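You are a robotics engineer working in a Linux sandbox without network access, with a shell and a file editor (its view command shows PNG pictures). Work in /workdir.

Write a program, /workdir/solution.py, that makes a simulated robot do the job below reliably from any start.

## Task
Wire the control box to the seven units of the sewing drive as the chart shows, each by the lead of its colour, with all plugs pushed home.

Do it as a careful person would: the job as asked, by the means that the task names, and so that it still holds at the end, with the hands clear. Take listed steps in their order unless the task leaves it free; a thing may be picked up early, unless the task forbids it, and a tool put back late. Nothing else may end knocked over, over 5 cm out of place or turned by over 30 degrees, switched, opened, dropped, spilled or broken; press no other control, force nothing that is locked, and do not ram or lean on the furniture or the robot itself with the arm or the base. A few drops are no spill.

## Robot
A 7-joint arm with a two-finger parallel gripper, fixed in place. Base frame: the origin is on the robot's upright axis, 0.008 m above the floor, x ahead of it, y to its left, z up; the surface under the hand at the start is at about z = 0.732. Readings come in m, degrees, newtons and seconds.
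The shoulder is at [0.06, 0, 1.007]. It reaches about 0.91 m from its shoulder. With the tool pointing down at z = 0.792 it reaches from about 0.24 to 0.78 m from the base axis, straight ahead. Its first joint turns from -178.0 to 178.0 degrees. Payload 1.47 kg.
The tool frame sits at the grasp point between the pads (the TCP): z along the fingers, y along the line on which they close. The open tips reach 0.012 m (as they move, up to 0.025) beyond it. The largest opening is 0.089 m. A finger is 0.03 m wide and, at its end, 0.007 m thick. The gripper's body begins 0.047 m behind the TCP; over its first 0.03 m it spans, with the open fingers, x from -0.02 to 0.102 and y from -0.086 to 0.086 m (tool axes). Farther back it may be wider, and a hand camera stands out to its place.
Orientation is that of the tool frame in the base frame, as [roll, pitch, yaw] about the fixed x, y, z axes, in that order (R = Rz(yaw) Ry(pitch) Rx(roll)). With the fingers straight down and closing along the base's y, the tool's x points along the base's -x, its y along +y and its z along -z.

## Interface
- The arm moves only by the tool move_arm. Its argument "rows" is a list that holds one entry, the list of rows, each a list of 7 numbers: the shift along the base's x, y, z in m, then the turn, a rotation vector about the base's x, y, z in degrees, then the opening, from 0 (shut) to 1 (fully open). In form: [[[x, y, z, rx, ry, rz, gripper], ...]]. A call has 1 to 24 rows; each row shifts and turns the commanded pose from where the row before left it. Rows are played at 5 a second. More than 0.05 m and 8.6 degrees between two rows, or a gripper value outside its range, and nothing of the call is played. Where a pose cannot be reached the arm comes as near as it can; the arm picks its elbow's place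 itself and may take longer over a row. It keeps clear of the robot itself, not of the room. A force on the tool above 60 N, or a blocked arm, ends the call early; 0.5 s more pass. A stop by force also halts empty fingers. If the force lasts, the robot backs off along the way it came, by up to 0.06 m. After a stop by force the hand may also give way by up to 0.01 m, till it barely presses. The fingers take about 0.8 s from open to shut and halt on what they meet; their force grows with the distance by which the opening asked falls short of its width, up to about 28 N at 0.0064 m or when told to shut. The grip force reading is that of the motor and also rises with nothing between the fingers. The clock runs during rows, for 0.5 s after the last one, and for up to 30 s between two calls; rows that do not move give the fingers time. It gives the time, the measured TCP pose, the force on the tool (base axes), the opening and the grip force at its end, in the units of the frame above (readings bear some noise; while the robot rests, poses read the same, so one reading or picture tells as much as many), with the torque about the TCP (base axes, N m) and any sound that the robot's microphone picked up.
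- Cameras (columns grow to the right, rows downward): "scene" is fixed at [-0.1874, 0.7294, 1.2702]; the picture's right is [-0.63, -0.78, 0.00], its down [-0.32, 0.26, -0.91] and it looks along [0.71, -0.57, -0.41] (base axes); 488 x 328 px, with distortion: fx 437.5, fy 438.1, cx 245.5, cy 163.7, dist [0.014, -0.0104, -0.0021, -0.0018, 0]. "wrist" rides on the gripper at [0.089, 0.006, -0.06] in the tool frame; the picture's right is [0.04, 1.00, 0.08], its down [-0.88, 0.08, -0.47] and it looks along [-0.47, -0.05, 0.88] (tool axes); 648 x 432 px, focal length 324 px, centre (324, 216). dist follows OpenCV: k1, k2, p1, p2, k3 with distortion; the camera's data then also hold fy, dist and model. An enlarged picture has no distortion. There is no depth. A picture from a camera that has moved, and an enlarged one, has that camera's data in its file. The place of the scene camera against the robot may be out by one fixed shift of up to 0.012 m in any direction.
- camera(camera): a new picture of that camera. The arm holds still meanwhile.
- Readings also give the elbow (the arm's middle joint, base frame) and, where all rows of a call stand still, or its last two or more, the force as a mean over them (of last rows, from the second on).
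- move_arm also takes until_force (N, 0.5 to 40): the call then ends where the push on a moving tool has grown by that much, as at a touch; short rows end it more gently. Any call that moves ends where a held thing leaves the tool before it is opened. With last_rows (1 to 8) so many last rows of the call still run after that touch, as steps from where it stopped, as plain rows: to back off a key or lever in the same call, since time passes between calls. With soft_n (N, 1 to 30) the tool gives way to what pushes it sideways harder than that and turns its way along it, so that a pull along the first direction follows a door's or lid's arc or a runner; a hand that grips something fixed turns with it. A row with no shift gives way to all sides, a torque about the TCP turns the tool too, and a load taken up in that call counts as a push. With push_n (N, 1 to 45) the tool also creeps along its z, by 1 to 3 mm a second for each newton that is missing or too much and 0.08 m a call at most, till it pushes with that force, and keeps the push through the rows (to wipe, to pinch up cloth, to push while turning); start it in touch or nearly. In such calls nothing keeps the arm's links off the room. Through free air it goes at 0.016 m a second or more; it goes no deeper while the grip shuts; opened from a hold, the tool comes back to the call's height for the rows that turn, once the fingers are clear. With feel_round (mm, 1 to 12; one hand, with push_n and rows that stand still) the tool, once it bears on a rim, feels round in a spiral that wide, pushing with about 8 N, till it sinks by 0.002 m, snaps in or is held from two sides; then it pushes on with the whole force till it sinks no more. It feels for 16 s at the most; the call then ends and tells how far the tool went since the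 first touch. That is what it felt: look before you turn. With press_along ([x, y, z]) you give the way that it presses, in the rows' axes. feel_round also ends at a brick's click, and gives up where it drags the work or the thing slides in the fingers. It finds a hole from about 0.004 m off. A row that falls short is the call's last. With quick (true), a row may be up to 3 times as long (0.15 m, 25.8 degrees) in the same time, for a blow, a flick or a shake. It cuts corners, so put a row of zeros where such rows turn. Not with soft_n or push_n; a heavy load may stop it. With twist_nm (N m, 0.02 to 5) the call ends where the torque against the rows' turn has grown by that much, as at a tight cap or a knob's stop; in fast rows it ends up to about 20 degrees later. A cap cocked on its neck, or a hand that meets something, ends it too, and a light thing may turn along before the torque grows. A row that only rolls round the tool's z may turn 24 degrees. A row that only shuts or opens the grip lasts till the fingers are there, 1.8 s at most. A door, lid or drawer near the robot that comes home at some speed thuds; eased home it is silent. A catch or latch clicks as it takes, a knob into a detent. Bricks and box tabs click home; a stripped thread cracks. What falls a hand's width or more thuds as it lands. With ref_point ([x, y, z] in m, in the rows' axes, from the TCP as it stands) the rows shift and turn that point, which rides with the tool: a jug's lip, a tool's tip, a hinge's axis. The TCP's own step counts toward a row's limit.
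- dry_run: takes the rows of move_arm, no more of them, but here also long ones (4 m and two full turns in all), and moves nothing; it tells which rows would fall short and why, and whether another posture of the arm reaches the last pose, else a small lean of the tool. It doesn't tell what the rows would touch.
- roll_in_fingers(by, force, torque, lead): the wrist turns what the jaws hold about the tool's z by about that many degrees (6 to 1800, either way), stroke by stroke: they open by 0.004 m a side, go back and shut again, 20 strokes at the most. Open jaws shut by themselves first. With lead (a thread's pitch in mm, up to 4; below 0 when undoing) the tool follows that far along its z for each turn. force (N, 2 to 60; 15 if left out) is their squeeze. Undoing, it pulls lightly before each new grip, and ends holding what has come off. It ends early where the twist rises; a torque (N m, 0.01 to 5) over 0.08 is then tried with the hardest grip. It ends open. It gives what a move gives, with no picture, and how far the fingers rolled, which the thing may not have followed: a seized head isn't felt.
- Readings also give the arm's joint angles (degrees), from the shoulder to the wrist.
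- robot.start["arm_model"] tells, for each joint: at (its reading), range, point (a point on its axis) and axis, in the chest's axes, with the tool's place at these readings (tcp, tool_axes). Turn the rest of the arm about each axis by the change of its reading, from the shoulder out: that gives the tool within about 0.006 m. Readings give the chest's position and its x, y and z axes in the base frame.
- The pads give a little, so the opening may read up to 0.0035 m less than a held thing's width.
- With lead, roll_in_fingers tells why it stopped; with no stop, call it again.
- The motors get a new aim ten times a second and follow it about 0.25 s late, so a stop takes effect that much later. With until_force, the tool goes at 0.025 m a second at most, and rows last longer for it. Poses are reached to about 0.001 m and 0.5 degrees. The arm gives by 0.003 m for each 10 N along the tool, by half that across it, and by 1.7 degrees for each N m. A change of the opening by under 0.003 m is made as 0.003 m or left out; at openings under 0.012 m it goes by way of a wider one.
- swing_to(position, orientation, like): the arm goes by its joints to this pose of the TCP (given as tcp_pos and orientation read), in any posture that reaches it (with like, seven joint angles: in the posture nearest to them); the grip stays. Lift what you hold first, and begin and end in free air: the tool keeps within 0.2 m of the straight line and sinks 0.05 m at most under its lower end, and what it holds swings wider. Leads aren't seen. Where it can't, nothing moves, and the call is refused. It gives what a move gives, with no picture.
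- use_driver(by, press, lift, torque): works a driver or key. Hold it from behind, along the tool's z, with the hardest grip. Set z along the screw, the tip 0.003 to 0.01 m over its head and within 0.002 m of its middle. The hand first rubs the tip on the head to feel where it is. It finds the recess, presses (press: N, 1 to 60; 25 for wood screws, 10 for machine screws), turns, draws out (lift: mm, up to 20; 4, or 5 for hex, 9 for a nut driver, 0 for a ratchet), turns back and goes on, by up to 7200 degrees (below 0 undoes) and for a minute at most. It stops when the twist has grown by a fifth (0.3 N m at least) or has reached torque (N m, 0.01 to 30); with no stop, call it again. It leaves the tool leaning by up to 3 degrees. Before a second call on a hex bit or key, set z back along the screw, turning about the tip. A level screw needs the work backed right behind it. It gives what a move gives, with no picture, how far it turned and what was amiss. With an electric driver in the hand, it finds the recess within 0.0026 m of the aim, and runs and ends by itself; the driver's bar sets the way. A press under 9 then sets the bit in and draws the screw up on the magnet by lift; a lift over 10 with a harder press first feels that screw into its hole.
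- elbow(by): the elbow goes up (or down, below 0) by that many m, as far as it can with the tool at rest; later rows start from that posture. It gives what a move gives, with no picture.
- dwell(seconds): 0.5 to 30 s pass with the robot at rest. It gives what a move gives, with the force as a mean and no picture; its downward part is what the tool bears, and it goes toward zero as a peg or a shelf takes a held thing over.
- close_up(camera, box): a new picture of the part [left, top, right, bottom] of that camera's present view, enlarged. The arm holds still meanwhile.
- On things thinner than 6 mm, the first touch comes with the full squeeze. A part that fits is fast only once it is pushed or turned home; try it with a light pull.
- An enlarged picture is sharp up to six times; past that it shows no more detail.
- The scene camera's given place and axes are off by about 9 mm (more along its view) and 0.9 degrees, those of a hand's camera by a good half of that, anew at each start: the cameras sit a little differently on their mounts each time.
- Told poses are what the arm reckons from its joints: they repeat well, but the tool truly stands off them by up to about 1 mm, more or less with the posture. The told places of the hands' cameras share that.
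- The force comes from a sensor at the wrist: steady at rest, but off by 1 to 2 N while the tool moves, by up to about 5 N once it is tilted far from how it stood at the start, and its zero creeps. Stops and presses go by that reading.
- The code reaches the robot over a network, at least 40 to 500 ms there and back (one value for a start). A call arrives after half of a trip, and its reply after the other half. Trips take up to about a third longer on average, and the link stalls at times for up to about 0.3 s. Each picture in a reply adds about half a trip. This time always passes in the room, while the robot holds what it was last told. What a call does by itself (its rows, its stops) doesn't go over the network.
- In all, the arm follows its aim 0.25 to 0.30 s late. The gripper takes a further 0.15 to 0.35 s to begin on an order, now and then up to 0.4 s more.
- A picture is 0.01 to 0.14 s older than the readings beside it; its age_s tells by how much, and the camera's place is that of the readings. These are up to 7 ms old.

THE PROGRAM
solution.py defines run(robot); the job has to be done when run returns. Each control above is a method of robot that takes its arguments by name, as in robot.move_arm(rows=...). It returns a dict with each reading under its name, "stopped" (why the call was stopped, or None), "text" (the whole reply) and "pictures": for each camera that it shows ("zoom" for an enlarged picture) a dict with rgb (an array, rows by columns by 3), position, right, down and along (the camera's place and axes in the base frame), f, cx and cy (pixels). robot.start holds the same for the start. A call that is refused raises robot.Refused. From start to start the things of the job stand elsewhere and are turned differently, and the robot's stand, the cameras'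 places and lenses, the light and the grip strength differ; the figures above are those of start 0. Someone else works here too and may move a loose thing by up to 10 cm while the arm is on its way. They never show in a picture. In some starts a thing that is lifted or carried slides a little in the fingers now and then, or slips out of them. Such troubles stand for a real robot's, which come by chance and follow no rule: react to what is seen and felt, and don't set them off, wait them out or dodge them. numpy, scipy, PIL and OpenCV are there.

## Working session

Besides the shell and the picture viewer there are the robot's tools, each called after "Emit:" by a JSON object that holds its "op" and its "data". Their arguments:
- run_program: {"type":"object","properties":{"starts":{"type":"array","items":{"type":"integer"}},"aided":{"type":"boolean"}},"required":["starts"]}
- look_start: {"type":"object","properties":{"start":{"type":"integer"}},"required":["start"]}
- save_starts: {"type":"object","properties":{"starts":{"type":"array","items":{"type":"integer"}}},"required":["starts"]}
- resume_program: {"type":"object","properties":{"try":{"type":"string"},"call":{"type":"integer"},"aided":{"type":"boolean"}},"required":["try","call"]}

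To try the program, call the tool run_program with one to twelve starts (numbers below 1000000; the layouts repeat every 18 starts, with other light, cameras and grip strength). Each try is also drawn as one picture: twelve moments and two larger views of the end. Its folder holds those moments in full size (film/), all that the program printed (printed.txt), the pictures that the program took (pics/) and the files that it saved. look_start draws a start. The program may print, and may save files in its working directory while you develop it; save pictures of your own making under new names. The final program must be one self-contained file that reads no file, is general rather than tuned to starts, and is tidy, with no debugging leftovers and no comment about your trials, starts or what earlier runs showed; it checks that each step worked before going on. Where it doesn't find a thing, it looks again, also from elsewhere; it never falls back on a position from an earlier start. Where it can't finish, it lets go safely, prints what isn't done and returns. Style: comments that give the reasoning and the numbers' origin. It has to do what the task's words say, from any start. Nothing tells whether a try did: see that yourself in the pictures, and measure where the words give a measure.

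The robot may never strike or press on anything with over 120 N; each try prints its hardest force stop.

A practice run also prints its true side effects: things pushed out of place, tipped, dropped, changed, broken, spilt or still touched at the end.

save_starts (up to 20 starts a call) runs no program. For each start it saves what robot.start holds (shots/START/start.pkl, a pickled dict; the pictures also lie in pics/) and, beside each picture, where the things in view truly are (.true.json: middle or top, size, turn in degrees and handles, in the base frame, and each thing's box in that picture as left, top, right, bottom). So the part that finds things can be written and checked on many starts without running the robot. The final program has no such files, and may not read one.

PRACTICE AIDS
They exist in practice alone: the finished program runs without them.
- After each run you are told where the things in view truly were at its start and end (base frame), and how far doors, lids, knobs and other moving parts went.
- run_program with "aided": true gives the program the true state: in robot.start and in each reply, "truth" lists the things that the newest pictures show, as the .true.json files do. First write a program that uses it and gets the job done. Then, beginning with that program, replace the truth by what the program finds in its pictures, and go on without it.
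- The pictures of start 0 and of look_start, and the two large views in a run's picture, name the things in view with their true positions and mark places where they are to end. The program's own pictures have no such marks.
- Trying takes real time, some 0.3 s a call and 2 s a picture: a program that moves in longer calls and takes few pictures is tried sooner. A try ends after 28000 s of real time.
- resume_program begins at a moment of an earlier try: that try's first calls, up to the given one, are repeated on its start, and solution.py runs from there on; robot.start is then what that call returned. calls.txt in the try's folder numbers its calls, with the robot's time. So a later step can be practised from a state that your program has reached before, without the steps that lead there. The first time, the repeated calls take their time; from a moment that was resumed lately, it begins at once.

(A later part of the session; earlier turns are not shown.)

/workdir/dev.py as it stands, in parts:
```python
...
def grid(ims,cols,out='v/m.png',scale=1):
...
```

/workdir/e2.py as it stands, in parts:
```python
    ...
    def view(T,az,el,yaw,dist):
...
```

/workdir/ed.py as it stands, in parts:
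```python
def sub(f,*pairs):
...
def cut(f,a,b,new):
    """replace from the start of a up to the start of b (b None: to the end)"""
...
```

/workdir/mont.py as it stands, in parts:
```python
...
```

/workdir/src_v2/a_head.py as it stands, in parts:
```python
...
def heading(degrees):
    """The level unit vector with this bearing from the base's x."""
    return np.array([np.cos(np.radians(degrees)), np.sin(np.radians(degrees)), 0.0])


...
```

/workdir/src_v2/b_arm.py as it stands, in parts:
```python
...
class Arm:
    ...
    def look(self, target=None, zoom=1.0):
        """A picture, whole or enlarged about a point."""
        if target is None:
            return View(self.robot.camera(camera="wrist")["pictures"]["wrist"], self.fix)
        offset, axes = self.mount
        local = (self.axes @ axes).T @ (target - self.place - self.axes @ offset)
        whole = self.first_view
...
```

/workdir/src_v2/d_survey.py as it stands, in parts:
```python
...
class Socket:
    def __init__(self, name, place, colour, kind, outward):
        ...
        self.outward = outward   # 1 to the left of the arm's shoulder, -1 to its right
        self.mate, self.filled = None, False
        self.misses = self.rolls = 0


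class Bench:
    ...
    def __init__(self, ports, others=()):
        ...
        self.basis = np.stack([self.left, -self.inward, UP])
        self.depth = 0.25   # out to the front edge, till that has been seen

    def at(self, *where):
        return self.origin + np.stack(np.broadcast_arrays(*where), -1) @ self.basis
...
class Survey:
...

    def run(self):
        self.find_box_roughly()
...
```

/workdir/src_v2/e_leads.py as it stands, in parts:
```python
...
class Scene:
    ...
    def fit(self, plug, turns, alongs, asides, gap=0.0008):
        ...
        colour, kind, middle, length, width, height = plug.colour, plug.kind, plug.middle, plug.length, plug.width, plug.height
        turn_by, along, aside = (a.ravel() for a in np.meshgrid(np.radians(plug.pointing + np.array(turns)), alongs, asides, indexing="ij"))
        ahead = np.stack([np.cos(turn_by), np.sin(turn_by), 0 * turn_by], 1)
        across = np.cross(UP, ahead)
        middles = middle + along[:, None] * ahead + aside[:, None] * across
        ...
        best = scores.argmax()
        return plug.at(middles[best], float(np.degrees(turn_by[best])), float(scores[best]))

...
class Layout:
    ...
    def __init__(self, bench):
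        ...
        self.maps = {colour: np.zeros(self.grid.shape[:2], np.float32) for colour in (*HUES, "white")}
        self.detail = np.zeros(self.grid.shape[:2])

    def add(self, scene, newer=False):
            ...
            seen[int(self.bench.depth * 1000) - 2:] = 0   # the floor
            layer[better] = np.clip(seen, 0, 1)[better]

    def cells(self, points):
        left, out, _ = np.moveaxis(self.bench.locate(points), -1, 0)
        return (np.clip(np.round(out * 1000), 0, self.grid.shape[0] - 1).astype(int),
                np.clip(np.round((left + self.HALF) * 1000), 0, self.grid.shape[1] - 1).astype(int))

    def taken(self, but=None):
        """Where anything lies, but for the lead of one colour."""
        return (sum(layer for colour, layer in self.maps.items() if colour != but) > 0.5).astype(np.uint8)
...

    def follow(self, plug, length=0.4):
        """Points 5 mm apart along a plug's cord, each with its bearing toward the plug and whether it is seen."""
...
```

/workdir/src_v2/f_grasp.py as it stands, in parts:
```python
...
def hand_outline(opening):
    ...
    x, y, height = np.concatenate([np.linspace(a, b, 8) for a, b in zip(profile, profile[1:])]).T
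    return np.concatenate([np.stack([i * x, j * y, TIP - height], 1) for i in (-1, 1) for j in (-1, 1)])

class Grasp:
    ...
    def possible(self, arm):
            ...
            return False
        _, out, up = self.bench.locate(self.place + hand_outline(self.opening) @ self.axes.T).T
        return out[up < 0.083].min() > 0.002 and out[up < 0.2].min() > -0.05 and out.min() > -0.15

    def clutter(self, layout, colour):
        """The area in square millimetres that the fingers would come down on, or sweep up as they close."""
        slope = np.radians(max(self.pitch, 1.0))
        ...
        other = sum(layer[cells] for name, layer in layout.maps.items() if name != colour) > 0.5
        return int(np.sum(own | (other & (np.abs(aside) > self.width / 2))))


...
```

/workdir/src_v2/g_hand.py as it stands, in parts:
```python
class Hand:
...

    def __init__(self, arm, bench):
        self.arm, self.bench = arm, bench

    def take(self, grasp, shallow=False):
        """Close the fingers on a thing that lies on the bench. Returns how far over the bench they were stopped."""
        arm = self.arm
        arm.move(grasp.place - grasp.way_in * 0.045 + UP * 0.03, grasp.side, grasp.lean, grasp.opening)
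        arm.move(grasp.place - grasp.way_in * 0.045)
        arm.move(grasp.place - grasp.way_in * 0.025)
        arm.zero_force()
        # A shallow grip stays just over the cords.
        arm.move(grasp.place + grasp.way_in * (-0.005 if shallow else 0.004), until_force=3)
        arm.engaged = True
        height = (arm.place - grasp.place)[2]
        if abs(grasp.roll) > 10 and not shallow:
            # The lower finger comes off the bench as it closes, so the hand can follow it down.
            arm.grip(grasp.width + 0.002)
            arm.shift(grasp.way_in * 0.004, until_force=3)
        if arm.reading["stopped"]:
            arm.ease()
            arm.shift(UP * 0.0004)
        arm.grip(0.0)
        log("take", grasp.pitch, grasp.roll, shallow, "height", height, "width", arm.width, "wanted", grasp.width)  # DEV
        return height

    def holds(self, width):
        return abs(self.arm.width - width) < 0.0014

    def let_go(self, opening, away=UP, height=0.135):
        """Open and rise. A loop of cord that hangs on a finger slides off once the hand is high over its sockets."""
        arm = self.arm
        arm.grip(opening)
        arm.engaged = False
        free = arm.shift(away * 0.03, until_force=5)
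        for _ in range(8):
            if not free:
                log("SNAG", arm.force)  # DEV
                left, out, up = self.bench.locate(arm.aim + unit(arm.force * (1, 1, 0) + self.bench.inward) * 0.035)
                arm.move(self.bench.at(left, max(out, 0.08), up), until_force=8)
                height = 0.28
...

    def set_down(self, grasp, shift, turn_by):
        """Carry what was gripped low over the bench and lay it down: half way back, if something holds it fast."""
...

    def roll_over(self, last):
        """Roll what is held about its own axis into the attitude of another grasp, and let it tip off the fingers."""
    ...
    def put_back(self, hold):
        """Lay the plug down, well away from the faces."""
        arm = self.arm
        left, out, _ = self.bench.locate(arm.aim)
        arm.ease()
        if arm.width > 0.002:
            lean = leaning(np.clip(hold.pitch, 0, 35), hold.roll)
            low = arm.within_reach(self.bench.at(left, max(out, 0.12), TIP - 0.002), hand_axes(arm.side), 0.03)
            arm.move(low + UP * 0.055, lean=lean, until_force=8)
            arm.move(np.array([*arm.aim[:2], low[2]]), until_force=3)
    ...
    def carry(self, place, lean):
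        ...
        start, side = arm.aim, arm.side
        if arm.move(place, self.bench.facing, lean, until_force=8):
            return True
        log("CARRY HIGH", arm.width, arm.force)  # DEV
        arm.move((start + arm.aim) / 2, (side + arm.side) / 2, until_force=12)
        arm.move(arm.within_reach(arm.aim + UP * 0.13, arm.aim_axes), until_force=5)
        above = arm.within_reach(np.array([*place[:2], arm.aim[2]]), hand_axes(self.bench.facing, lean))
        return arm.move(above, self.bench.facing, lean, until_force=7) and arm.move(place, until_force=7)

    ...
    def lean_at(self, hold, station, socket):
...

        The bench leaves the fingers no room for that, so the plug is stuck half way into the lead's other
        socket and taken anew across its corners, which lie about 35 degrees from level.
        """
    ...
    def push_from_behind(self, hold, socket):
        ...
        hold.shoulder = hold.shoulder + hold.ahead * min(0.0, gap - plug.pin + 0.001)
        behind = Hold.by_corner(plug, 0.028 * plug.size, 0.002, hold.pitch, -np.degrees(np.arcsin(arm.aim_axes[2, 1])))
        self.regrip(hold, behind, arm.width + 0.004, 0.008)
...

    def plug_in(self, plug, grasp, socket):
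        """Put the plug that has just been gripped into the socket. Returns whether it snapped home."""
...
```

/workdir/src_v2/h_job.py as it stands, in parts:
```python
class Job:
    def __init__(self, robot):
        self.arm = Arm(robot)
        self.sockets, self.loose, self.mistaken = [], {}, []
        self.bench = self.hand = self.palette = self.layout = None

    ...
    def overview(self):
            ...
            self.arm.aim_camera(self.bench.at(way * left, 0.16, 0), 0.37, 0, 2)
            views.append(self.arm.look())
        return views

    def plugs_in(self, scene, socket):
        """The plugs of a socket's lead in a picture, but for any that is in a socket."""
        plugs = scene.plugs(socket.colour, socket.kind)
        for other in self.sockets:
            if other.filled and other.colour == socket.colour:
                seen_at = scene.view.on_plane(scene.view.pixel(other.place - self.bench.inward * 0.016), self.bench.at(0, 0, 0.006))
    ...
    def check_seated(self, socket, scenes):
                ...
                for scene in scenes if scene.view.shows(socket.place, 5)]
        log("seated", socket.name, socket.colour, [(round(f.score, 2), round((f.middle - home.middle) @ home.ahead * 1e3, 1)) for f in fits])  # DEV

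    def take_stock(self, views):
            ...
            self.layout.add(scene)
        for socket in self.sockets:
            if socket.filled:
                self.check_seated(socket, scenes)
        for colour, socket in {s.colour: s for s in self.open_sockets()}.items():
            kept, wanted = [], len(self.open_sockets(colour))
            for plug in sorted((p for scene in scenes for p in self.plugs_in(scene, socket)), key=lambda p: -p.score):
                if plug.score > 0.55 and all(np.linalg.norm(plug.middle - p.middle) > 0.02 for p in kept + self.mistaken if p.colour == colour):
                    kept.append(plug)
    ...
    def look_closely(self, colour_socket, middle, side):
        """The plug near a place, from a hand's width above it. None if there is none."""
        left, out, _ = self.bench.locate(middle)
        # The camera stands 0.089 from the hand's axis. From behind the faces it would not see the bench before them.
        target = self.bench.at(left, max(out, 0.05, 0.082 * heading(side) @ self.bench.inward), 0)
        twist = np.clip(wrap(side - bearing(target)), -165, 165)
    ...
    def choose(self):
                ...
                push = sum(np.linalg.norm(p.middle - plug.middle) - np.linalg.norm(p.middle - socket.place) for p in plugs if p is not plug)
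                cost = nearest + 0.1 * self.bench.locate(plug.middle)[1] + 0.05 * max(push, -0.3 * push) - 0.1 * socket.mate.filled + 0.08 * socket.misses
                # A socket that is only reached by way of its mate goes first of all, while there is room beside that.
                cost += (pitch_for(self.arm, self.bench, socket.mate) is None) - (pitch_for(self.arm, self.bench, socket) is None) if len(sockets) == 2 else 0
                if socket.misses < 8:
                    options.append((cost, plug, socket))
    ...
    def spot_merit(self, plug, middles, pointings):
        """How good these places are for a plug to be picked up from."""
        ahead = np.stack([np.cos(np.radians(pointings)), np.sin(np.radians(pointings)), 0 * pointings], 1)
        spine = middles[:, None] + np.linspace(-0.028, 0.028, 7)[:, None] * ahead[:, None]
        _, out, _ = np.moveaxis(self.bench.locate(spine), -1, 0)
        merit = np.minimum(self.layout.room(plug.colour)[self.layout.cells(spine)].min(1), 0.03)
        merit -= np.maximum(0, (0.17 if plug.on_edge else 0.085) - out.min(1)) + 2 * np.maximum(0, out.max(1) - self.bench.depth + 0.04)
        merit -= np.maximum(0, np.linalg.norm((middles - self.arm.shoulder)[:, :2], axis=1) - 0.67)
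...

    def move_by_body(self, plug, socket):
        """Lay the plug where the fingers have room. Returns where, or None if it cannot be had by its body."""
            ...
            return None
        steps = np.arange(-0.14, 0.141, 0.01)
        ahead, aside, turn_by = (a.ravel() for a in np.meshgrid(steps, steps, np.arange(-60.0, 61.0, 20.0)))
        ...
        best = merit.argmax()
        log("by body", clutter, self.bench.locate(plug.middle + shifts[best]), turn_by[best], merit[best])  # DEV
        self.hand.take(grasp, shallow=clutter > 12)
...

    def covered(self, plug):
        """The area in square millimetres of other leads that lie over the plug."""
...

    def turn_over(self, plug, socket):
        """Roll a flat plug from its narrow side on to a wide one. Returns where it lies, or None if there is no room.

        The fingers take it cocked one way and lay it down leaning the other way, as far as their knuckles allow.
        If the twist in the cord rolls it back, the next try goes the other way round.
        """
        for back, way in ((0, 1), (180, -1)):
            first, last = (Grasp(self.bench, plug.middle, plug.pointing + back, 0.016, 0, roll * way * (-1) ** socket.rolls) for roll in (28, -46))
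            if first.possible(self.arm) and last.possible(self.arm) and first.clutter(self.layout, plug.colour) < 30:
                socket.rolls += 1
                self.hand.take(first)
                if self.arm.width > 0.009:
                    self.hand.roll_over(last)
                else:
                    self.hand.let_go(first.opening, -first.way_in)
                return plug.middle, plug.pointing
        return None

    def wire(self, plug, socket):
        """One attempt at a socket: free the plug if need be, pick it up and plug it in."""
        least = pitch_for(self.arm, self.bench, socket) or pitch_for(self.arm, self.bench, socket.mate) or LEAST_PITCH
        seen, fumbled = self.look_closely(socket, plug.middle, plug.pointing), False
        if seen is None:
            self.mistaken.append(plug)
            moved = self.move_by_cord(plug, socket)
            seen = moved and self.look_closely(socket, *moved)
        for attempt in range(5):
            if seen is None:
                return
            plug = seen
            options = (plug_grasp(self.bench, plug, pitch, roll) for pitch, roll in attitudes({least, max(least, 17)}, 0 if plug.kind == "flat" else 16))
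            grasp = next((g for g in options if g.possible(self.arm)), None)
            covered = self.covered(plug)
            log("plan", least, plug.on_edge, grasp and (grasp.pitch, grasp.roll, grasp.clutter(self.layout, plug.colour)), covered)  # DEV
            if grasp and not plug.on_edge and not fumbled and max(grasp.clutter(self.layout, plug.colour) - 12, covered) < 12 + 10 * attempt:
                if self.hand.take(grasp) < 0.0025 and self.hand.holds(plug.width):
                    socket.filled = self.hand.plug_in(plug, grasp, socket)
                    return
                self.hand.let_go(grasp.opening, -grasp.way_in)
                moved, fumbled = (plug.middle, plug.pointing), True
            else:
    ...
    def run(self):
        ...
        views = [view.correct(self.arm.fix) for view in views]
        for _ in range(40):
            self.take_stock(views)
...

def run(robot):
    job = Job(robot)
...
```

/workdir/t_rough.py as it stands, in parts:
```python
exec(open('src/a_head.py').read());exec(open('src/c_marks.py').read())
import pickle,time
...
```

```bash
cd /workdir && cat > miss.py <<'E'
import sys,glob,re
for run in sorted(glob.glob('/workdir/runs/'+sys.argv[1])):
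    L=[l.rstrip() for l in open(run+'/log.txt') if not l.startswith(('    ','seated','stock','truth'))]
    print(run.split('/')[-1])
    for b in '\n'.join(L).split('===== ')[1:]:
        if not re.search(r'RESULT.*True',b) or (len(sys.argv)>2 and b.count('\nby ')>=int(sys.argv[2])):
            o=[]
            for l in b.splitlines():
                if l.startswith('profile'): continue
                l=re.sub(r'-?\d+\.\d{3,}',lambda m:str(round(float(m.group())*1000)) if abs(float(m.group()))<3 else str(round(float(m.group()))),l)
                o.append(l.replace(', 6]',']').replace(", '')",")").replace('False ','').replace('height ','h').replace('width ','w').replace('wanted ','/').replace(', ',','))
            print('  '+' | '.join(o))
E
python3 miss.py '021_start[357]'; python3 miss.py 021_start13
```

```text
021_start3
  166.0 port 2 green | close green [([-248,28],-79,0.91)] | plan 7 None 0
  182.9 port 2 green | close green [([-247,28],-79,0.91)] | plan 7 None 0
  201.9 the unit for port 4 red | close red [([-242,42],-82,0.9)] | plan 7 (7,16,299) 1
  295.8 the unit for port 4 red | close red [([-245,46],-87,0.92)] | plan 7 (7,12,192) 0
021_start5
  840.0 port 1 blue | close blue [([-81,156],-101,0.92)] | plan 7 (7,0,236) 2 | by body 193 [-63,91] 20.0 22 | take 0 0 True h7 w14 /14 | close blue [([-63,93],-69,0.81)] | plan 7 (7,0,115) 0 | by body 142 [-28,85] -20.0 10 | take 0 0 True h5 w14 /14 | close blue [([-38,87],-70,1.0)] | plan 7 (7,0,123) 0 | by cord 4 [4,104,2] [160,10,0.0] [119,111] -29 15 | take 0 0 h0 w3 /8 | HELD FAST | SNAG [1.8,-1.4,-2.2] | close blue [] | close blue []
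  956.5 port 1 blue | close blue [([-12,85],-66,0.99)] | plan 7 (7,0,121) 0 | by body 137 [-30,99] 0.0 21 | take 0 0 True h5 w14 /14 | close blue [([-30,98],-69,0.99)] | plan 7 (7,0,44) 0 | by body 26 [-12,191] -20.0 15 | take 0 0 True h5 w14 /14 | HELD FAST | close blue [([-22,140],-77,0.68)] | plan 7 (7,0,259) 48 | by body 264 [5,198] -20.0 18 | take 0 0 True h5 w14 /14 | HELD FAST | close blue [([-13,155],-84,0.65)] | plan 7 (7,0,323) 63 | by body 307 [12,198] -20.0 18 | take 0 0 True h11 w0.0 /14
  1205.9 port 7 purple | close purple [] | close purple []
  1228.2 port 7 purple | close purple [([18,185],122,0.81)] | plan 7 (7,0,167) 0 | by body 139 [-66,262] 0.0 16 | take 0 0 True h5 w18 /14 | by cord 16 [-77,142,2] [-179,89,0.0] [-161,186] -39 8 | take 0 0 h0 w4 /8 | HELD FAST | close purple [] | close purple []
021_start7
  520.8 port 4 red | close red [([150,54],84,0.8)] | plan 7 (7,-8,46) 40 | by cord 28 [-15,0.08,2] [63,190,0.0] [32,109] -60.0 -11 | take 0 0 h0 w4 /8 | HELD FAST | close red [] | close red []
  796.7 port 1 blue | close blue [([-67,198],-97,1.0)] | plan 7 (7,0,360) 0 | by body 315 [11,258] 0.0 13 | take 0 0 True h5 w14 /14 | close blue [] | close blue [([-27,217],-87,0.97,'E')] | plan 7 True (7,0,258) 0 | by body 250 [2,248] 0.0 23 | take 0 0 True h10 w0.0 /12 | by cord 20 [0.06,150,2] [176,36,0.0] [115,167] 29 8 | take 0 0 h0 w3 /8 | close blue [([118,168],-47,0.84,'E')] | plan 7 True (7,0,17) 0 | by cord 10 [185,177,2] [120,-7,0.0] [230,174] 10 18 | take 0 0 h0 w4 /8 | close blue [([238,152],-16,0.96,'E')] | plan 7 True (7,0,45) 0 | by body 47 [202,173] -60.0 17 | take 0 0 True h5 w14 /12 | close blue [([184,181],-40,0.94)] | plan 7 (7,0,53) 0 | take 7 0 h4 w14 /14 | close blue [([185,182],-40,0.88)]
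021_start13
  66.2 the unit for port 2 green | close green [([236,6],87,0.84)] | plan 7 None 0 | by cord 34 [47,42,2] [80,139,0.0] [138,20] -60.0 -55 | take 0 -12 h0 w2 /8 | close green [] | close green []
  495.2 the unit for port 4 red | close red [([-133,129],-80,0.93)] | plan 7 (7,0,209) 2 | by body 244 [-183,181] -20.0 25 | take 0 0 True h12 w0.0 /11 | by cord 31 [35,139,2] [0,0.04,0.0] [-109,0.13] 54 4 | take 0 0 h1 w4 /8 | close red [([-108,123],-84,0.88)] | plan 7 (7,0,210) 7 | by body 278 [-181,146] 0.0 25 | take 0 0 True h12 w0.0 /11 | by cord 26 [36,139,2] [0.2,1,0.0] [80,134] -22 0 | take 0 0 h4 w0.0 /8
  594.5 the unit for port 6 orange | close orange [([-134,109],-79,0.93)] | plan 7 (7,0,110) 2 | by body 43 [-213,93] 0.0 25 | take 0 0 True h11 w0.0 /11 | by cord 29 [35,121,2] [10,39,0.0] [-112,113] 60.0 1 | take 0 0 h1 w4 /8 | close orange [([-117,88],-60,0.81)] | plan 7 (7,0,129) 1 | by body 59 [-168,116] -20.0 26 | take 0 0 True h12 w0.0 /11 | by cord 28 [37,120,2] [10,39,0.0] [-98,99] 60.0 1 | take 0 0 h1 w0.0 /8
  770.7 the unit for port 6 orange | close orange [([-122,81],-52,0.92)] | plan 7 (7,0,123) 0 | by body 52 [-175,116] -20.0 26 | take 0 0 True h12 w0.0 /11
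  805.4 the unit for port 4 red | close red [([-109,105],-46,0.91)] | plan 7 (7,0,186) 13 | by cord 65 [121,97,2] [52,-30,0.0] [-91,119] 19 -998 | take 0 0 h6 w0.0 /8 | by body 221 [-172,113] -20.0 26 | take 0 0 True h10 w0.0 /11
```

```bash
cd /workdir && python3 pic.py 021_start13 495-520z,594-610z,770-790z,805-820z,925-940z 5 0.5; cp v/m.png v/a.png; python3 pic.py 021_start5 840-1100z,1205-1240z 5 0.5; cp v/m.png v/b.png; python3 pic.py 021_start3 160-180,201-215z,295-310z 5 0.5; python3 -c "
from PIL import Image
i=[Image.open('v/%s.png'%k) for k in 'abm'];W=Image.new('RGB',(max(a.width for a in i),sum(a.height for a in i)));y=0
for a in i: W.paste(a,(0,y));y+=a.height
W.save('v/m.png')"
```

```text
[('275', '504.7'), ('327', '600.8'), ('420', '778.7'), ('438', '813.1')]
[('474', '847.1'), ('488', '874.2'), ('501', '898.8'), ('518', '937.9'), ('519', '938.7'), ('533', '965.6'), ('546', '988.9'), ('560', '1023.9'), ('574', '1056.6'), ('664', '1212.7'), ('665', '1213.4'), ('676', '1236.1')]
[('105', '160.8'), ('107', '163.5'), ('109', '166.2'), ('111', '172.2'), ('114', '177.6'), ('132', '213.3'), ('189', '304.8')]
```

View /workdir/v/m.png

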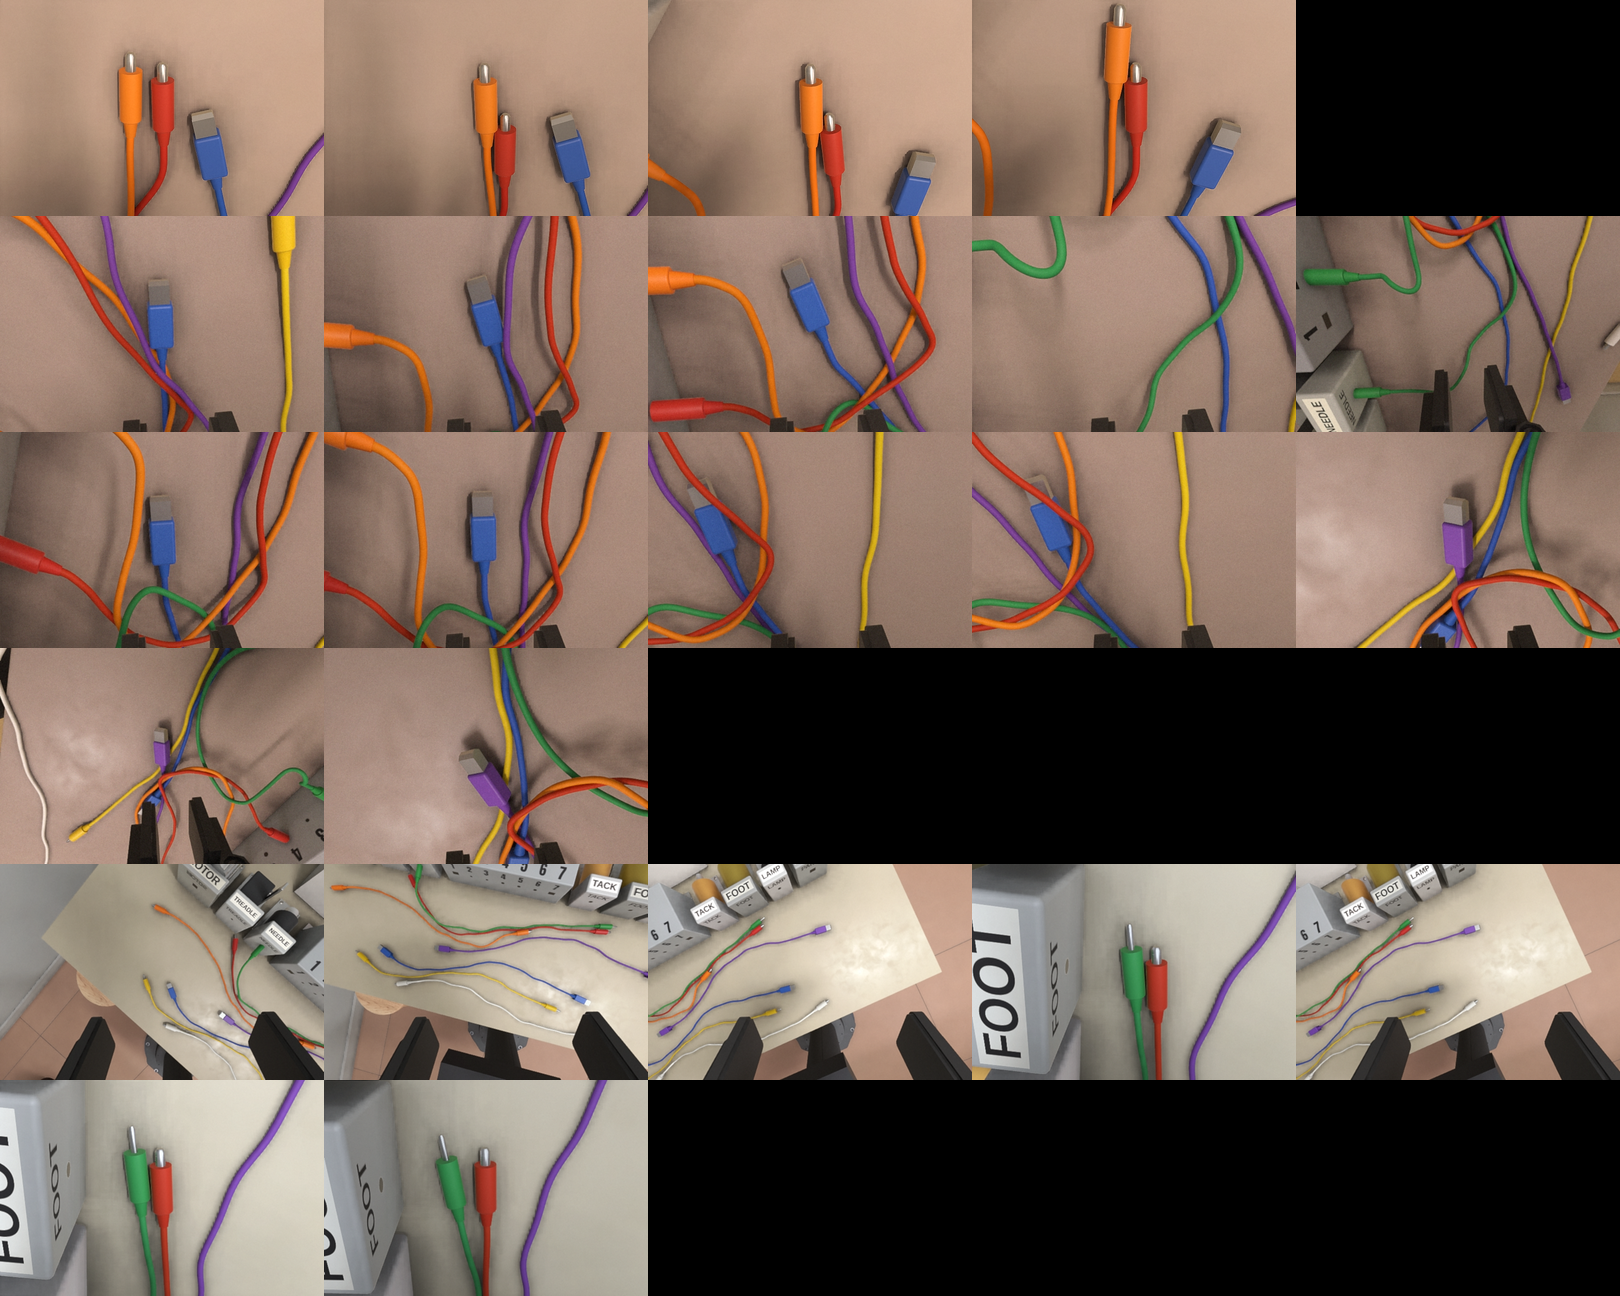

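```bash
cd /workdir && cat > /tmp/e.py <<'E'
from ed import *
cut('e_leads.py',"    def follow(self, plug, length=0.4):",None,'''    def follow(self, plug):
        """Points 5 mm apart along a plug's cord, each with its bearing toward the plug and whether it is seen.

        Many paths grow side by side. They gain on the cord, lose on the bare bench and in bends, and pass free under other leads.
        """
        own, other = (cv2.GaussianBlur(layer.astype(np.float32), (0, 0), 1.2) for layer in (self.maps[plug.colour], self.taken(plug.colour)))
        gain = np.maximum(1.5 * own, 0.5 * np.maximum(other, self.detail == 0)) - 0.5
        paths = (plug.middle - plug.ahead * (plug.length / 2 + 0.008))[None, None]
        ways, totals, turns = np.array([plug.pointing + 180]), np.zeros(1), np.arange(-32, 33, 8)
        best_total, best = 0.0, paths[0]
        for _ in range(80):
            parents = np.repeat(np.arange(len(ways)), len(turns))
            ways = (ways[:, None] + turns).ravel()
            ends = paths[parents, -1] + 0.005 * heading(ways)
            totals = (totals[:, None] - 0.6 * (turns / 32) ** 2).ravel() + gain[self.cells(ends)]
            order = np.argsort(-totals)
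            _, distinct = np.unique(np.round(np.column_stack([ends[:, :2] / 0.003, ways / 16]))[order], axis=0, return_index=True)
            kept = order[np.sort(distinct)[:200]]
            paths, ways, totals = np.concatenate([paths[parents[kept]], ends[kept, None]], 1), ways[kept], totals[kept]
            if totals[0] > best_total:
                best_total, best = totals[0], paths[0]
        return [(best[k], bearing(best[max(k - 2, 0)] - best[k + 2]), own[self.cells(best[k])] > 0.4) for k in range(1, len(best) - 2)]
''')
sub('a_head.py',('''    """The level unit vector with this bearing from the base's x."""
    return np.array([np.cos(np.radians(degrees)), np.sin(np.radians(degrees)), 0.0])
''','''    """The level unit vector with this bearing from the base's x, or one for each of many."""
    angle = np.radians(degrees)
    return np.stack([np.cos(angle), np.sin(angle), 0 * angle], -1)
'''))
sub('e_leads.py',("""        self.detail = np.zeros(self.grid.shape[:2])
""","""        self.detail, self.bodies = np.zeros(self.grid.shape[:2]), {}
"""),("""            layer[better] = np.clip(seen, 0, 1)[better]
""","""            layer[better] = np.clip(seen, 0, 1)[better]
            # The thick parts are plugs. Their pins have no colour, so each is lengthened by a pin at both ends.
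            self.bodies[colour] = cv2.morphologyEx((layer > 0.5).astype(np.uint8), cv2.MORPH_OPEN, disc(4))
            for contour in cv2.findContours(self.bodies[colour], cv2.RETR_EXTERNAL, cv2.CHAIN_APPROX_SIMPLE)[0]:
                centre, sides, angle = cv2.minAreaRect(contour)
                if max(sides) > 18:
                    corners = cv2.boxPoints((centre, [side + 22 if side == max(sides) else side / 2 for side in sides], angle))
                    cv2.fillConvexPoly(self.bodies[colour], corners.round().astype(np.int32), 1)
"""),
("""        turn_by, along, aside = (a.ravel() for a in np.meshgrid(np.radians(plug.pointing + np.array(turns)), alongs, asides, indexing="ij"))
        ahead = np.stack([np.cos(turn_by), np.sin(turn_by), 0 * turn_by], 1)
""","""        pointings, along, aside = (a.ravel() for a in np.meshgrid(plug.pointing + np.array(turns), alongs, asides, indexing="ij"))
        ahead = heading(pointings)
"""),("float(np.degrees(turn_by[best]))","float(pointings[best])"))
sub('f_grasp.py',("""        _, out, up = self.bench.locate(self.place + hand_outline(self.opening) @ self.axes.T).T
""","""        left, out, up = self.bench.locate(self.place + hand_outline(self.opening) @ self.axes.T).T
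        # A plug in its socket stands out 0.045 with its sleeve.
        if any(np.any((np.abs(left - plugged) < 0.007) & (out < 0.048) & (up < 0.052)) for plugged in self.bench.plugged):
            return False
"""),("for i in (-1, 1) for j in (-1, 1)])","for i in (-1, -0.33, 0.33, 1) for j in (-1, -0.33, 0.33, 1)])"),
("""        return int(np.sum(own | (other & (np.abs(aside) > self.width / 2))))
""","""        bodies = sum(layer[cells] for name, layer in layout.bodies.items() if name != colour) > 0
        return int(np.sum(own + np.maximum(other, 4 * bodies) * (np.abs(aside) > self.width / 2)))
"""),
('''"""The area in square millimetres that the fingers would come down on, or sweep up as they close."""''','''"""The square millimetres of leads that the fingers would come down on, or sweep up as they close. Plugs count fourfold."""'''))
sub('d_survey.py',("""        self.depth = 0.25   # out to the front edge, till that has been seen
""","""        self.depth = 0.25   # out to the front edge, till that has been seen
        self.plugged = []   # how far to the left the sockets are that have a plug in
"""),("""        self.mate, self.filled = None, False
        self.misses = self.rolls = 0
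""","""        self.mate, self.filled, self.half_in = None, False, None
        self.misses = self.waits = self.rolls = 0
"""))
cut('g_hand.py',"    def __init__(self, arm, bench):","    def let_go(",'''    def __init__(self, arm, bench):
        self.arm, self.bench = arm, bench
        self.tug = 8   # the pull in newtons at which a lead counts as caught

    def take(self, grasp, shallow=False):
        """Close the fingers on a thing that lies on the bench. Returns how far over the bench they were stopped."""
        arm = self.arm
        arm.move(grasp.place - grasp.way_in * 0.045 + UP * 0.03, grasp.side, grasp.lean, grasp.opening)
        arm.move(grasp.place - grasp.way_in * 0.045)
        arm.zero_force()
        aim = 0.005 if shallow else 0.0   # a shallow grip stays just over the cords
        for spreads in range(3):
            arm.move(grasp.place + grasp.way_in * (-aim or 0.004), until_force=3)
            height = (arm.place - grasp.place)[2]
            if not aim + 0.002 < height < 0.016 or spreads == 2:
                break
            # A finger stands on another lead: draw that aside by opening, and come down anew.
            log("spread", height)  # DEV
            arm.engaged = True
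            arm.shift(UP * (arm.force[2] - 2.5) * 0.0003)
            arm.grip(grasp.opening + 0.026 - 0.001 * min(abs(grasp.roll), 16))
            arm.shift(-grasp.way_in * 0.006)
            arm.grip(grasp.opening)
        arm.engaged = True
        if abs(grasp.roll) > 10 and not shallow:
            # The lower finger comes off the bench as it closes, so the hand can follow it down.
            arm.grip(grasp.width + 0.002)
            arm.shift(grasp.way_in * 0.004, until_force=3)
        if arm.reading["stopped"]:
            arm.ease()
            arm.shift(UP * 0.0004)
        arm.grip(0.0)
        log("take", grasp.pitch, grasp.roll, shallow, "height", height, "width", arm.width, "wanted", grasp.width)  # DEV
        return height

    def holds(self, width):
        return abs(self.arm.width - width) < 0.001

''')
cut('g_hand.py',"    def set_down(","    def roll_over(",'''    def set_down(self, grasp, pivot, shift, turn_by):
        """Carry what was gripped over the other leads and lay it down. If it is caught, lay it half way back and return False."""
        arm = self.arm
        start, side = arm.aim, arm.side
        end = pivot + shift + turn(UP, turn_by) @ (grasp.place - pivot)
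        arm.shift(-grasp.way_in * 0.05, until_force=self.tug)
        free = arm.move(end + UP * 0.052, side + turn_by, until_force=self.tug)
        if not free:
            log("HELD FAST", arm.width)  # DEV
            end = np.array([*(arm.aim + start)[:2] / 2, end[2]])
            arm.move(end + UP * 0.052, (side + arm.side) / 2, until_force=self.tug + 4)
        arm.move(np.array([*end[:2], min(start[2], end[2] + 0.006) + 0.001]), until_force=3)
        self.let_go(grasp.opening + 0.004, height=0.135 if free else 0.28)
        return free

''')
sub('g_hand.py',("""        if arm.move(place, self.bench.facing, lean, until_force=8):
            return True
""","""        if arm.move(place, self.bench.facing, lean, until_force=self.tug) or arm.width < 0.005:
            return arm.width >= 0.005
"""),("(side + arm.side) / 2, until_force=12)","(side + arm.side) / 2, until_force=self.tug + 4)"),
("lean, until_force=7) and arm.move(place, until_force=7)","lean, until_force=self.tug) and arm.move(place, until_force=self.tug)"),
("Hold.by_corner(plug, 0.028 * plug.size, 0.002,","Hold.by_corner(plug, 0.028 * plug.size, 0.0025,"))
cut('g_hand.py',"    def plug_in(",None,'''    def push_home(self, hold, socket, home):
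        """Push a plug whose pin is started till it snaps in, and let go. Returns whether it did."""
        arm = self.arm
        firm = self.press(home, 8 if socket.name == "port 3" and not socket.misses else 36, max(-0.003, 0.0015 - hold.overhang))
        if socket.name == "port 3" and not socket.misses: arm.ease(); self.release(hold); return False  # DEV
        if not (firm and "snap" in arm.heard):
            self.push_from_behind(hold, socket)
        log("RESULT", socket.name, socket.colour, "snap" in arm.heard)  # DEV
        arm.ease()
        if "snap" in arm.heard:
            self.release(hold)
        return "snap" in arm.heard

    def release(self, hold):
        """Leave a plug in its socket, by a way that passes its neighbours and the housing."""
        arm = self.arm
        self.let_go(max(arm.width, hold.plug.width) + 0.007, unit(UP - arm.axes[:, 2]) if abs(arm.axes[2, 1]) < 0.1 else -arm.axes[:, 2])

    def plug_in(self, plug, grasp, socket, station):
        """Put the plug that has just been gripped into the socket, by way of a station if need be. Returns whether it snapped home."""
        arm, inward = self.arm, self.bench.inward
        hold, ready = Hold.from_bench(plug, grasp, arm.place), True
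        arm.shift(-grasp.way_in * 0.06 - inward * max(0.0, 0.06 - self.bench.locate(arm.aim)[1]) * 0.5, until_force=self.tug)
        if station is not socket:
            leaning_hold = self.lean_at(hold, station, socket)
            hold, ready = leaning_hold or hold, leaning_hold is not None
        home = self.offer(hold, socket) if ready else None
        if home is not None and self.push_home(hold, socket, home):
            return True
        if socket.name == "port 3" and not socket.misses and home is not None: return False  # DEV
        self.put_back(hold)
        return False

    def reseat(self, plug, socket):
        """Take hold of a plug that sticks half in its socket and push it home. If it does not snap, it is taken out."""
        arm = self.arm
        pitch = pitch_for(arm, self.bench, socket)
        hold = Hold.by_corner(plug, 0.0055, 0.003, pitch, 0.0) if pitch else Hold.by_corner(plug, 0.005, 0, 22, 33 * socket.outward)
        home, roll = hold.seat(arm, self.bench, socket) or hold.seat(arm, self.bench, socket, -1.0)
        lean = leaning(hold.pitch, roll)
        place, axes = home + plug.shoulder - socket.place, hand_axes(self.bench.facing, lean)
        arm.travel(arm.within_reach(place + UP * 0.1, axes), self.bench.facing, lean, plug.width + 0.009)
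        arm.move(place - axes[:, 2] * 0.025)
        if arm.move(place, until_force=5):
            arm.engaged, arm.heard = True, ""
            arm.grip(0.0)
        log("RESEAT", arm.width, arm.force)  # DEV
        if not plug.width - 0.002 < arm.width < plug.width + 0.005:
            self.release(hold)
            return False
        if self.push_home(hold, socket, home):
            return True
        self.put_back(hold)
        return False
''')
sub('g_hand.py',("""        left, out, _ = self.bench.locate(arm.aim)
        arm.ease()
        if arm.width > 0.002:
""","""        left, out, _ = self.bench.locate(arm.aim)
        if out < 0.07:
            arm.shift(-self.bench.inward * 0.03, until_force=30)
        arm.ease()
        if arm.width > 0.002:
"""),('''"""Lay the plug down, well away from the faces."""''','''"""Draw the plug back from the faces and lay it down."""'''),
("""so the plug is stuck half way into the lead's other
        socket and taken anew""","""so the plug is stuck half way into a nearer
        socket and taken anew"""))

# ---- job
sub('h_job.py',("        self.sockets, self.loose, self.mistaken = [], {}, []\n","""        self.sockets, self.loose = [], {}
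        self.mistaken, self.failed = [], []   # things that were no plugs after all, and grasps that came to nothing
"""),
("""            views.append(self.arm.look())
        return views
""","""            views.append(self.arm.look())
        for socket in self.sockets:
            in_doubt = not self.open_sockets() or socket.misses and not socket.filled
            if in_doubt and not any(view.shows(socket.place, 5) for view in views):
                self.arm.aim_camera(socket.place - self.bench.inward * 0.06, 0.3, 0, 10)
                views.append(self.arm.look())
        return views
"""),("            if other.filled and other.colour == socket.colour:","            if (other.filled or other.half_in) and other.colour == socket.colour:"),
("""        for socket in self.sockets:
            if socket.filled:
                self.check_seated(socket, scenes)
""","""        for socket in self.sockets:
            self.check_seated(socket, scenes)
        self.bench.plugged = [self.bench.locate(s.place)[0] for s in self.sockets if s.filled]
"""),
("""        log("seated", socket.name, socket.colour, [(round(f.score, 2), round((f.middle - home.middle) @ home.ahead * 1e3, 1)) for f in fits])  # DEV
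""","""        log("seated" if socket.filled else "seatedno", socket.name, socket.colour, [(round(f.score, 2), round(float((f.middle - home.middle) @ home.ahead) * 1e3, 1)) for f in fits])  # DEV
        socket.half_in = None
        if fits:
            # A plug in its socket scores over 0.7, and these pictures place it to within 2 mm.
            plug = max(fits, key=lambda plug: plug.score)
            if socket.filled and (plug.score < 0.45 or (home.middle - plug.middle) @ home.ahead > 0.0035):
                log("UNSEATED", socket.name)  # DEV
                socket.filled = False
            if not socket.filled and plug.score > 0.65 and not self.is_mistaken(plug):
                socket.half_in = home.at(home.middle + home.ahead * ((plug.middle - home.middle) @ home.ahead), home.pointing, plug.score)

    def is_mistaken(self, plug):
        return any(p.colour == plug.colour and np.linalg.norm(p.middle - plug.middle) < 0.012 for p in self.mistaken)
"""),
("all(np.linalg.norm(plug.middle - p.middle) > 0.02 for p in kept + self.mistaken if p.colour == colour):","not self.is_mistaken(plug) and all(np.linalg.norm(plug.middle - p.middle) > 0.02 for p in kept):"),
("""        left, out, _ = self.bench.locate(middle)
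        # The camera stands 0.089 from the hand's axis. From behind the faces it would not see the bench before them.
""","""        # The camera stands 0.089 from the hand's axis. It should look down steeply, and not from behind the faces.
        left, out, _ = self.bench.locate(middle - heading(side) * 0.035)
"""),
("""- 0.1 * socket.mate.filled + 0.08 * socket.misses
""","""- 0.1 * socket.mate.filled + 0.1 * socket.waits + 0.01 * socket.misses
"""),("if socket.misses < 8:","if socket.misses < 12:"),
("""        ahead = np.stack([np.cos(np.radians(pointings)), np.sin(np.radians(pointings)), 0 * pointings], 1)
        spine = middles[:, None] + np.linspace(-0.028, 0.028, 7)[:, None] * ahead[:, None]
""","""        spine = middles[:, None] + np.linspace(-0.028, 0.028, 7)[:, None] * heading(pointings)[:, None]
"""),("(0.17 if plug.on_edge else 0.085)","(0.14 if plug.on_edge else 0.085)"))
cut('h_job.py',"    def move_by_body(","        steps = np.arange(-0.14",'''    def failures_at(self, point, radius):
        return sum(np.linalg.norm((grasp.point - point)[:2]) < radius for grasp in self.failed)

    def relocate(self, grasp, shallow, least_width, pivot, shift, turn_by):
        """Grip a lead and lay it elsewhere. Returns whether it got there."""
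        self.hand.take(grasp, shallow)
        if self.arm.width < least_width:
            self.hand.let_go(grasp.opening, -grasp.way_in)
        elif self.hand.set_down(grasp, pivot, shift, turn_by):
            return True
        self.failed.append(grasp)
        return False

    def move_by_body(self, plug, socket):
        """Lay the plug where the fingers have room. Returns where to look for it, or None if it cannot be had by its body."""
        options = []
        for along in (0, 0.008, 0.014, 0.02, -0.008, -0.016):
            grasps = (Grasp(self.bench, plug.middle + along * plug.ahead, plug.pointing + back, plug.width, pitch, roll)
                      for pitch, roll in attitudes((0, 15, 30), 24) for back in (0, 180))
            grasp = next((g for g in grasps if g.possible(self.arm)), None)
            if grasp and (along >= 0 or grasp.pitch == 0):
                clutter = grasp.clutter(self.layout, plug.colour)
                options.append((clutter + 2500 * abs(along) + 3 * abs(grasp.roll) + 250 * self.failures_at(grasp.point, 0.005), clutter, grasp))
        cost, clutter, grasp = min(options, key=lambda option: option[0], default=(np.inf, 0, None))
        if cost > 500 + 400 * socket.misses:
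            return None
''')
cut('h_job.py','        log("by body"',"    def covered(",'''        log("by body", cost, clutter, float((grasp.point - plug.middle) @ plug.ahead), self.bench.locate(plug.middle + shifts[best]), turn_by[best], merit[best])  # DEV
        if self.relocate(grasp, clutter > 12 and abs(grasp.roll) <= 4 and not grasp.pitch, 0.008, plug.middle, shifts[best], turn_by[best]):
            return plug.middle + shifts[best], plug.pointing + turn_by[best]
        return plug.middle, plug.pointing

    def best_pull(self, plug, socket, trail, index):
        """For a grip at this point of the cord: the merit of the best pull, its shift and turn, and where it leaves the plug."""
        ways, lengths = (a.ravel() for a in np.meshgrid(np.arange(0, 360, 15), np.arange(0.04, 0.23, 0.02)))
        shifts = heading(ways) * lengths[:, None]
        # Each piece of the cord follows the one before it.
        chain = np.array([point for point, _, _ in trail[index::-4]] + [plug.middle])
        links = np.linalg.norm(np.diff(chain, axis=0), axis=1)
        chains = np.repeat(chain[None], len(shifts), 0)
        for _ in range(30):
            chains[:, 0] += shifts / 30
            for k, link in enumerate(links):
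                gap = chains[:, k + 1] - chains[:, k]
                chains[:, k + 1] = chains[:, k] + gap * link / np.linalg.norm(gap, axis=1, keepdims=True)
        pointings, trailing = (np.degrees(np.arctan2(gap[:, 1], gap[:, 0])) for gap in (chains[:, -1] - chains[:, -2], chains[:, 1] - chains[:, 0]))
        _, out, _ = self.bench.locate(chains[:, 0]).T
        merit = self.spot_merit(plug, chains[:, -1], pointings) - 0.05 * lengths - 0.3 * (np.linalg.norm(chains[:, -1] - plug.middle, axis=1) < 0.03)
        merit -= (out < 0.08) | (out > self.bench.depth - 0.04) | ~self.within_slack(socket, chains[:, 0], SLACK - 0.005 * index)
        merit -= np.linalg.norm((chains[:, 0] - self.arm.shoulder)[:, :2], axis=1) > 0.68
        # The rest of the cord is stiff enough to shove the other plug about, and a plug in a gap only comes straight out.
        merit -= (0.05 if socket.mate.filled else 0.2) * np.maximum(0, -shifts @ heading(trail[min(index + 10, len(trail) - 1)][1]))
        if self.bench.locate(plug.shoulder + plug.ahead * plug.pin)[1] < 0 and plug.ahead @ self.bench.inward > 0.5:
            merit -= np.abs(shifts @ self.bench.left)
        best = merit.argmax()
        return merit[best], shifts[best], np.clip(wrap(trailing[best] - trail[index][1]), -60, 60), (chains[best, -1], pointings[best])

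    def move_by_cord(self, plug, socket):
        """Draw the plug into the open by its cord. Returns where to look for it, or None if the cord cannot be had."""
        trail, options = self.layout.follow(plug), []
        for index in range(4, len(trail), 2):
            point, way, seen = trail[index]
            point = np.array([*point[:2], self.bench.origin[2] + CORD / 2])
            grasps = (Grasp(self.bench, point, way + back, CORD + 0.003, 0, roll) for _, roll in attitudes((0,), 12) for back in (0, 180))
            grasp = next((g for g in grasps if seen and g.possible(self.arm)), None)
            if grasp:
                cost = 3e-4 * index + 1e-3 * abs(grasp.roll) + 4e-4 * grasp.clutter(self.layout, plug.colour) + 0.05 * self.failures_at(point, 0.025)
                # Toward a socket the cord rises off the bench, and is not where it seems to be.
                options.append((cost + 0.004 * max(0, index - 60) * socket.mate.filled, index, grasp))
        pulls = [(*self.best_pull(plug, socket, trail, index), cost, grasp) for cost, index, grasp in sorted(options)[:8]]
        pulls = [pull for pull in pulls if pull[0] > -0.9]
        if not pulls:
            return None
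        merit, shift, turn_by, end, cost, grasp = max(pulls, key=lambda pull: pull[0] - pull[4])
        twist = wrap(grasp.side - bearing(grasp.place))
        turn_by = np.clip(turn_by, -150 - twist, 150 - twist)
        log("by cord", self.bench.locate(grasp.point), shift @ self.bench.basis.T, self.bench.locate(end[0]), turn_by, merit, cost)  # DEV
        return end if self.relocate(grasp, False, 0.001, grasp.point, shift, turn_by) else (plug.middle, plug.pointing)

''')
cut('h_job.py',"    def turn_over(","    def run(self):",'''    def turn_over(self, plug, socket):
        """Roll a flat plug from its narrow side on to a wide one. Returns where it lies, or None if there is no room.

        Fingers that close on it aslant mostly tip it over. If they take it as it stands, they lay it down
        leaning the other way. The twist in the cord may roll it back, so each try goes the other way round.
        """
        for back, way in ((0, (-1) ** socket.rolls), (180, -(-1) ** socket.rolls)):
            first, *lasts = (Grasp(self.bench, plug.middle, plug.pointing + back, 0.016, 0, roll * way) for roll in (28, -46, -35, 0))
            lasts = [grasp for grasp in lasts if grasp.possible(self.arm)]
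            if first.possible(self.arm) and lasts and first.clutter(self.layout, plug.colour) < 50:
                socket.rolls += 1
                log("TURN")  # DEV
                self.hand.take(first)
                if self.arm.width > 0.009:
                    self.hand.roll_over(lasts[-1 if self.hand.holds(plug.height) else 0])
                else:
                    self.hand.let_go(first.opening, -first.way_in)
                return plug.middle, plug.pointing
        return None

    def station_for(self, socket):
        """The socket itself or, if it is out of reach for a grip taken on the bench, a free one of its kind."""
        return next((s for s in (socket, socket.mate, *self.sockets)
                     if s.kind == socket.kind and not s.filled and pitch_for(self.arm, self.bench, s)), None)

    def wire(self, plug, socket):
        """One attempt at a socket: free the plug if need be, pick it up and plug it in. Returns whether it is home."""
        station = self.station_for(socket)
        if station is None:
            return False
        least = pitch_for(self.arm, self.bench, station)
        seen, fumbled = self.look_closely(socket, plug.middle, plug.pointing), False
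        if seen is None and plug.score > 0:
            self.mistaken.append(plug)
        elif seen is None:
            moved = self.move_by_cord(plug, socket)
            seen = moved and self.look_closely(socket, *moved)
        for attempt in range(6):
            if seen is None:
                break
            plug = seen
            options = (plug_grasp(self.bench, plug, pitch, roll) for pitch, roll in attitudes({least, max(least, 17)}, 0 if plug.kind == "flat" else 16))
            grasp = next((g for g in options if g.possible(self.arm)), None)
            covered = self.covered(plug) >= 12 + 8 * attempt
            log("plan", least, plug.on_edge, grasp and (grasp.pitch, grasp.roll, grasp.clutter(self.layout, plug.colour)), self.covered(plug))  # DEV
            if grasp and not (plug.on_edge or fumbled or covered) and grasp.clutter(self.layout, plug.colour) < 250:
                if self.hand.take(grasp) < 0.0025 and self.hand.holds(plug.width):
                    return self.hand.plug_in(plug, grasp, socket, station)
                self.hand.let_go(grasp.opening, -grasp.way_in)
                moved, fumbled = (plug.middle, plug.pointing), True
            else:
                ways = [self.move_by_body, self.move_by_cord][::-1 if covered != ((attempt + socket.misses) % 3 == 2) else 1]
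                moved, fumbled = plug.on_edge and self.turn_over(plug, socket) or ways[0](plug, socket) or ways[1](plug, socket), False
            seen = moved and self.look_closely(socket, *moved)
        return False

''')
cut('h_job.py',"        for _ in range(40):","def run(robot):",'''        for _ in range(60):
            self.take_stock(views)
            dump(f"stock{self.arm.reading['time']:06.0f}", (views, self.bench, self.palette, [(s.name, s.place, s.colour, s.kind, s.filled) for s in self.sockets]))  # DEV
            if self.arm.reading["time"] > 2300: break  # DEV
            socket = next((s for s in self.sockets if s.half_in), None)
            if socket:
                log("=====", self.arm.reading["time"], socket.name, socket.colour)  # DEV
                socket.filled = self.hand.reseat(socket.half_in, socket)
                self.mistaken += [socket.half_in] * (not socket.filled and socket.waits > 1)
            else:
                plug, socket = self.choose()
                if plug is None:
                    break
                log("=====", self.arm.reading["time"], socket.name, socket.colour)  # DEV
                self.hand.tug = min(8 + 2 * socket.misses, 14)
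                socket.filled = self.wire(plug, socket)
            # A socket that was missed steps back till another one is done, which may have made room.
            socket.misses, socket.waits = socket.misses + (not socket.filled), socket.waits + 1
            for other in self.sockets if socket.filled else ():
                other.waits = 0
            views = self.overview()


''')
sub('b_arm.py',("""        if target is None:
            return View(self.robot.camera(camera="wrist")["pictures"]["wrist"], self.fix)
""","""        if target is None:
            r = self.robot.camera(camera="wrist"); log("truth", [(t["name"][0], t["centre"], t["yaw"]) for t in r.get("truth", []) if t["name"] in ("blue plug", "purple plug")]); return View(r["pictures"]["wrist"], self.fix)  # DEV
            return View(self.robot.camera(camera="wrist")["pictures"]["wrist"], self.fix)
"""))
E
python3 -c "import sys;sys.path.insert(0,'.');exec(open('/tmp/e.py').read())"; ./build.sh; python3 -m pyflakes solution.py; python3 - <<'E'
import pickle,glob
s=pickle.load(open(sorted(glob.glob('/workdir/shots/*/start.pkl'))[0],'rb'));print(s.keys())
E
grep -n truth e*.py xlib.py | head -5
```

```text
dict_keys(['stopped', 'text', 'time', 'tcp_pos', 'orientation', 'contact_force', 'moment', 'grip_width', 'finger_force', 'joint angles', 'elbow', 'chest position', 'chest axes', 'pictures', 'arm_model'])
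e3.py:30:    log(robot.camera(camera='wrist')['truth'])
e7.py:5:    V=[];T=list(robot.start['truth'])
e7.py:7:        for t in arm.reading.get('truth',[]): T.append(t)
e7.py:10:    T+=robot.camera(camera='scene')['truth']
xlib.py:12:        r=s.r; log(tag,r['time'],r['tcp_pos'],r['orientation'],'F',r['contact_force'],'M',r['moment'],'w',r['grip_width'],r['finger_force'],[round(a) for a in r['joint angles']],(r['stopped'] or '')[:40],{k:v for k,v in r.items() if not k.startswith('stopped') and k not in('stopped','text','time','tcp_pos','orientation','contact_force','moment','grip_width','finger_force','joint angles','elbow','chest position','chest axes','truth','pictures','arm_model',"joints allow a turn about the tool's z of")})
python3.13: No module named pyflakes
```

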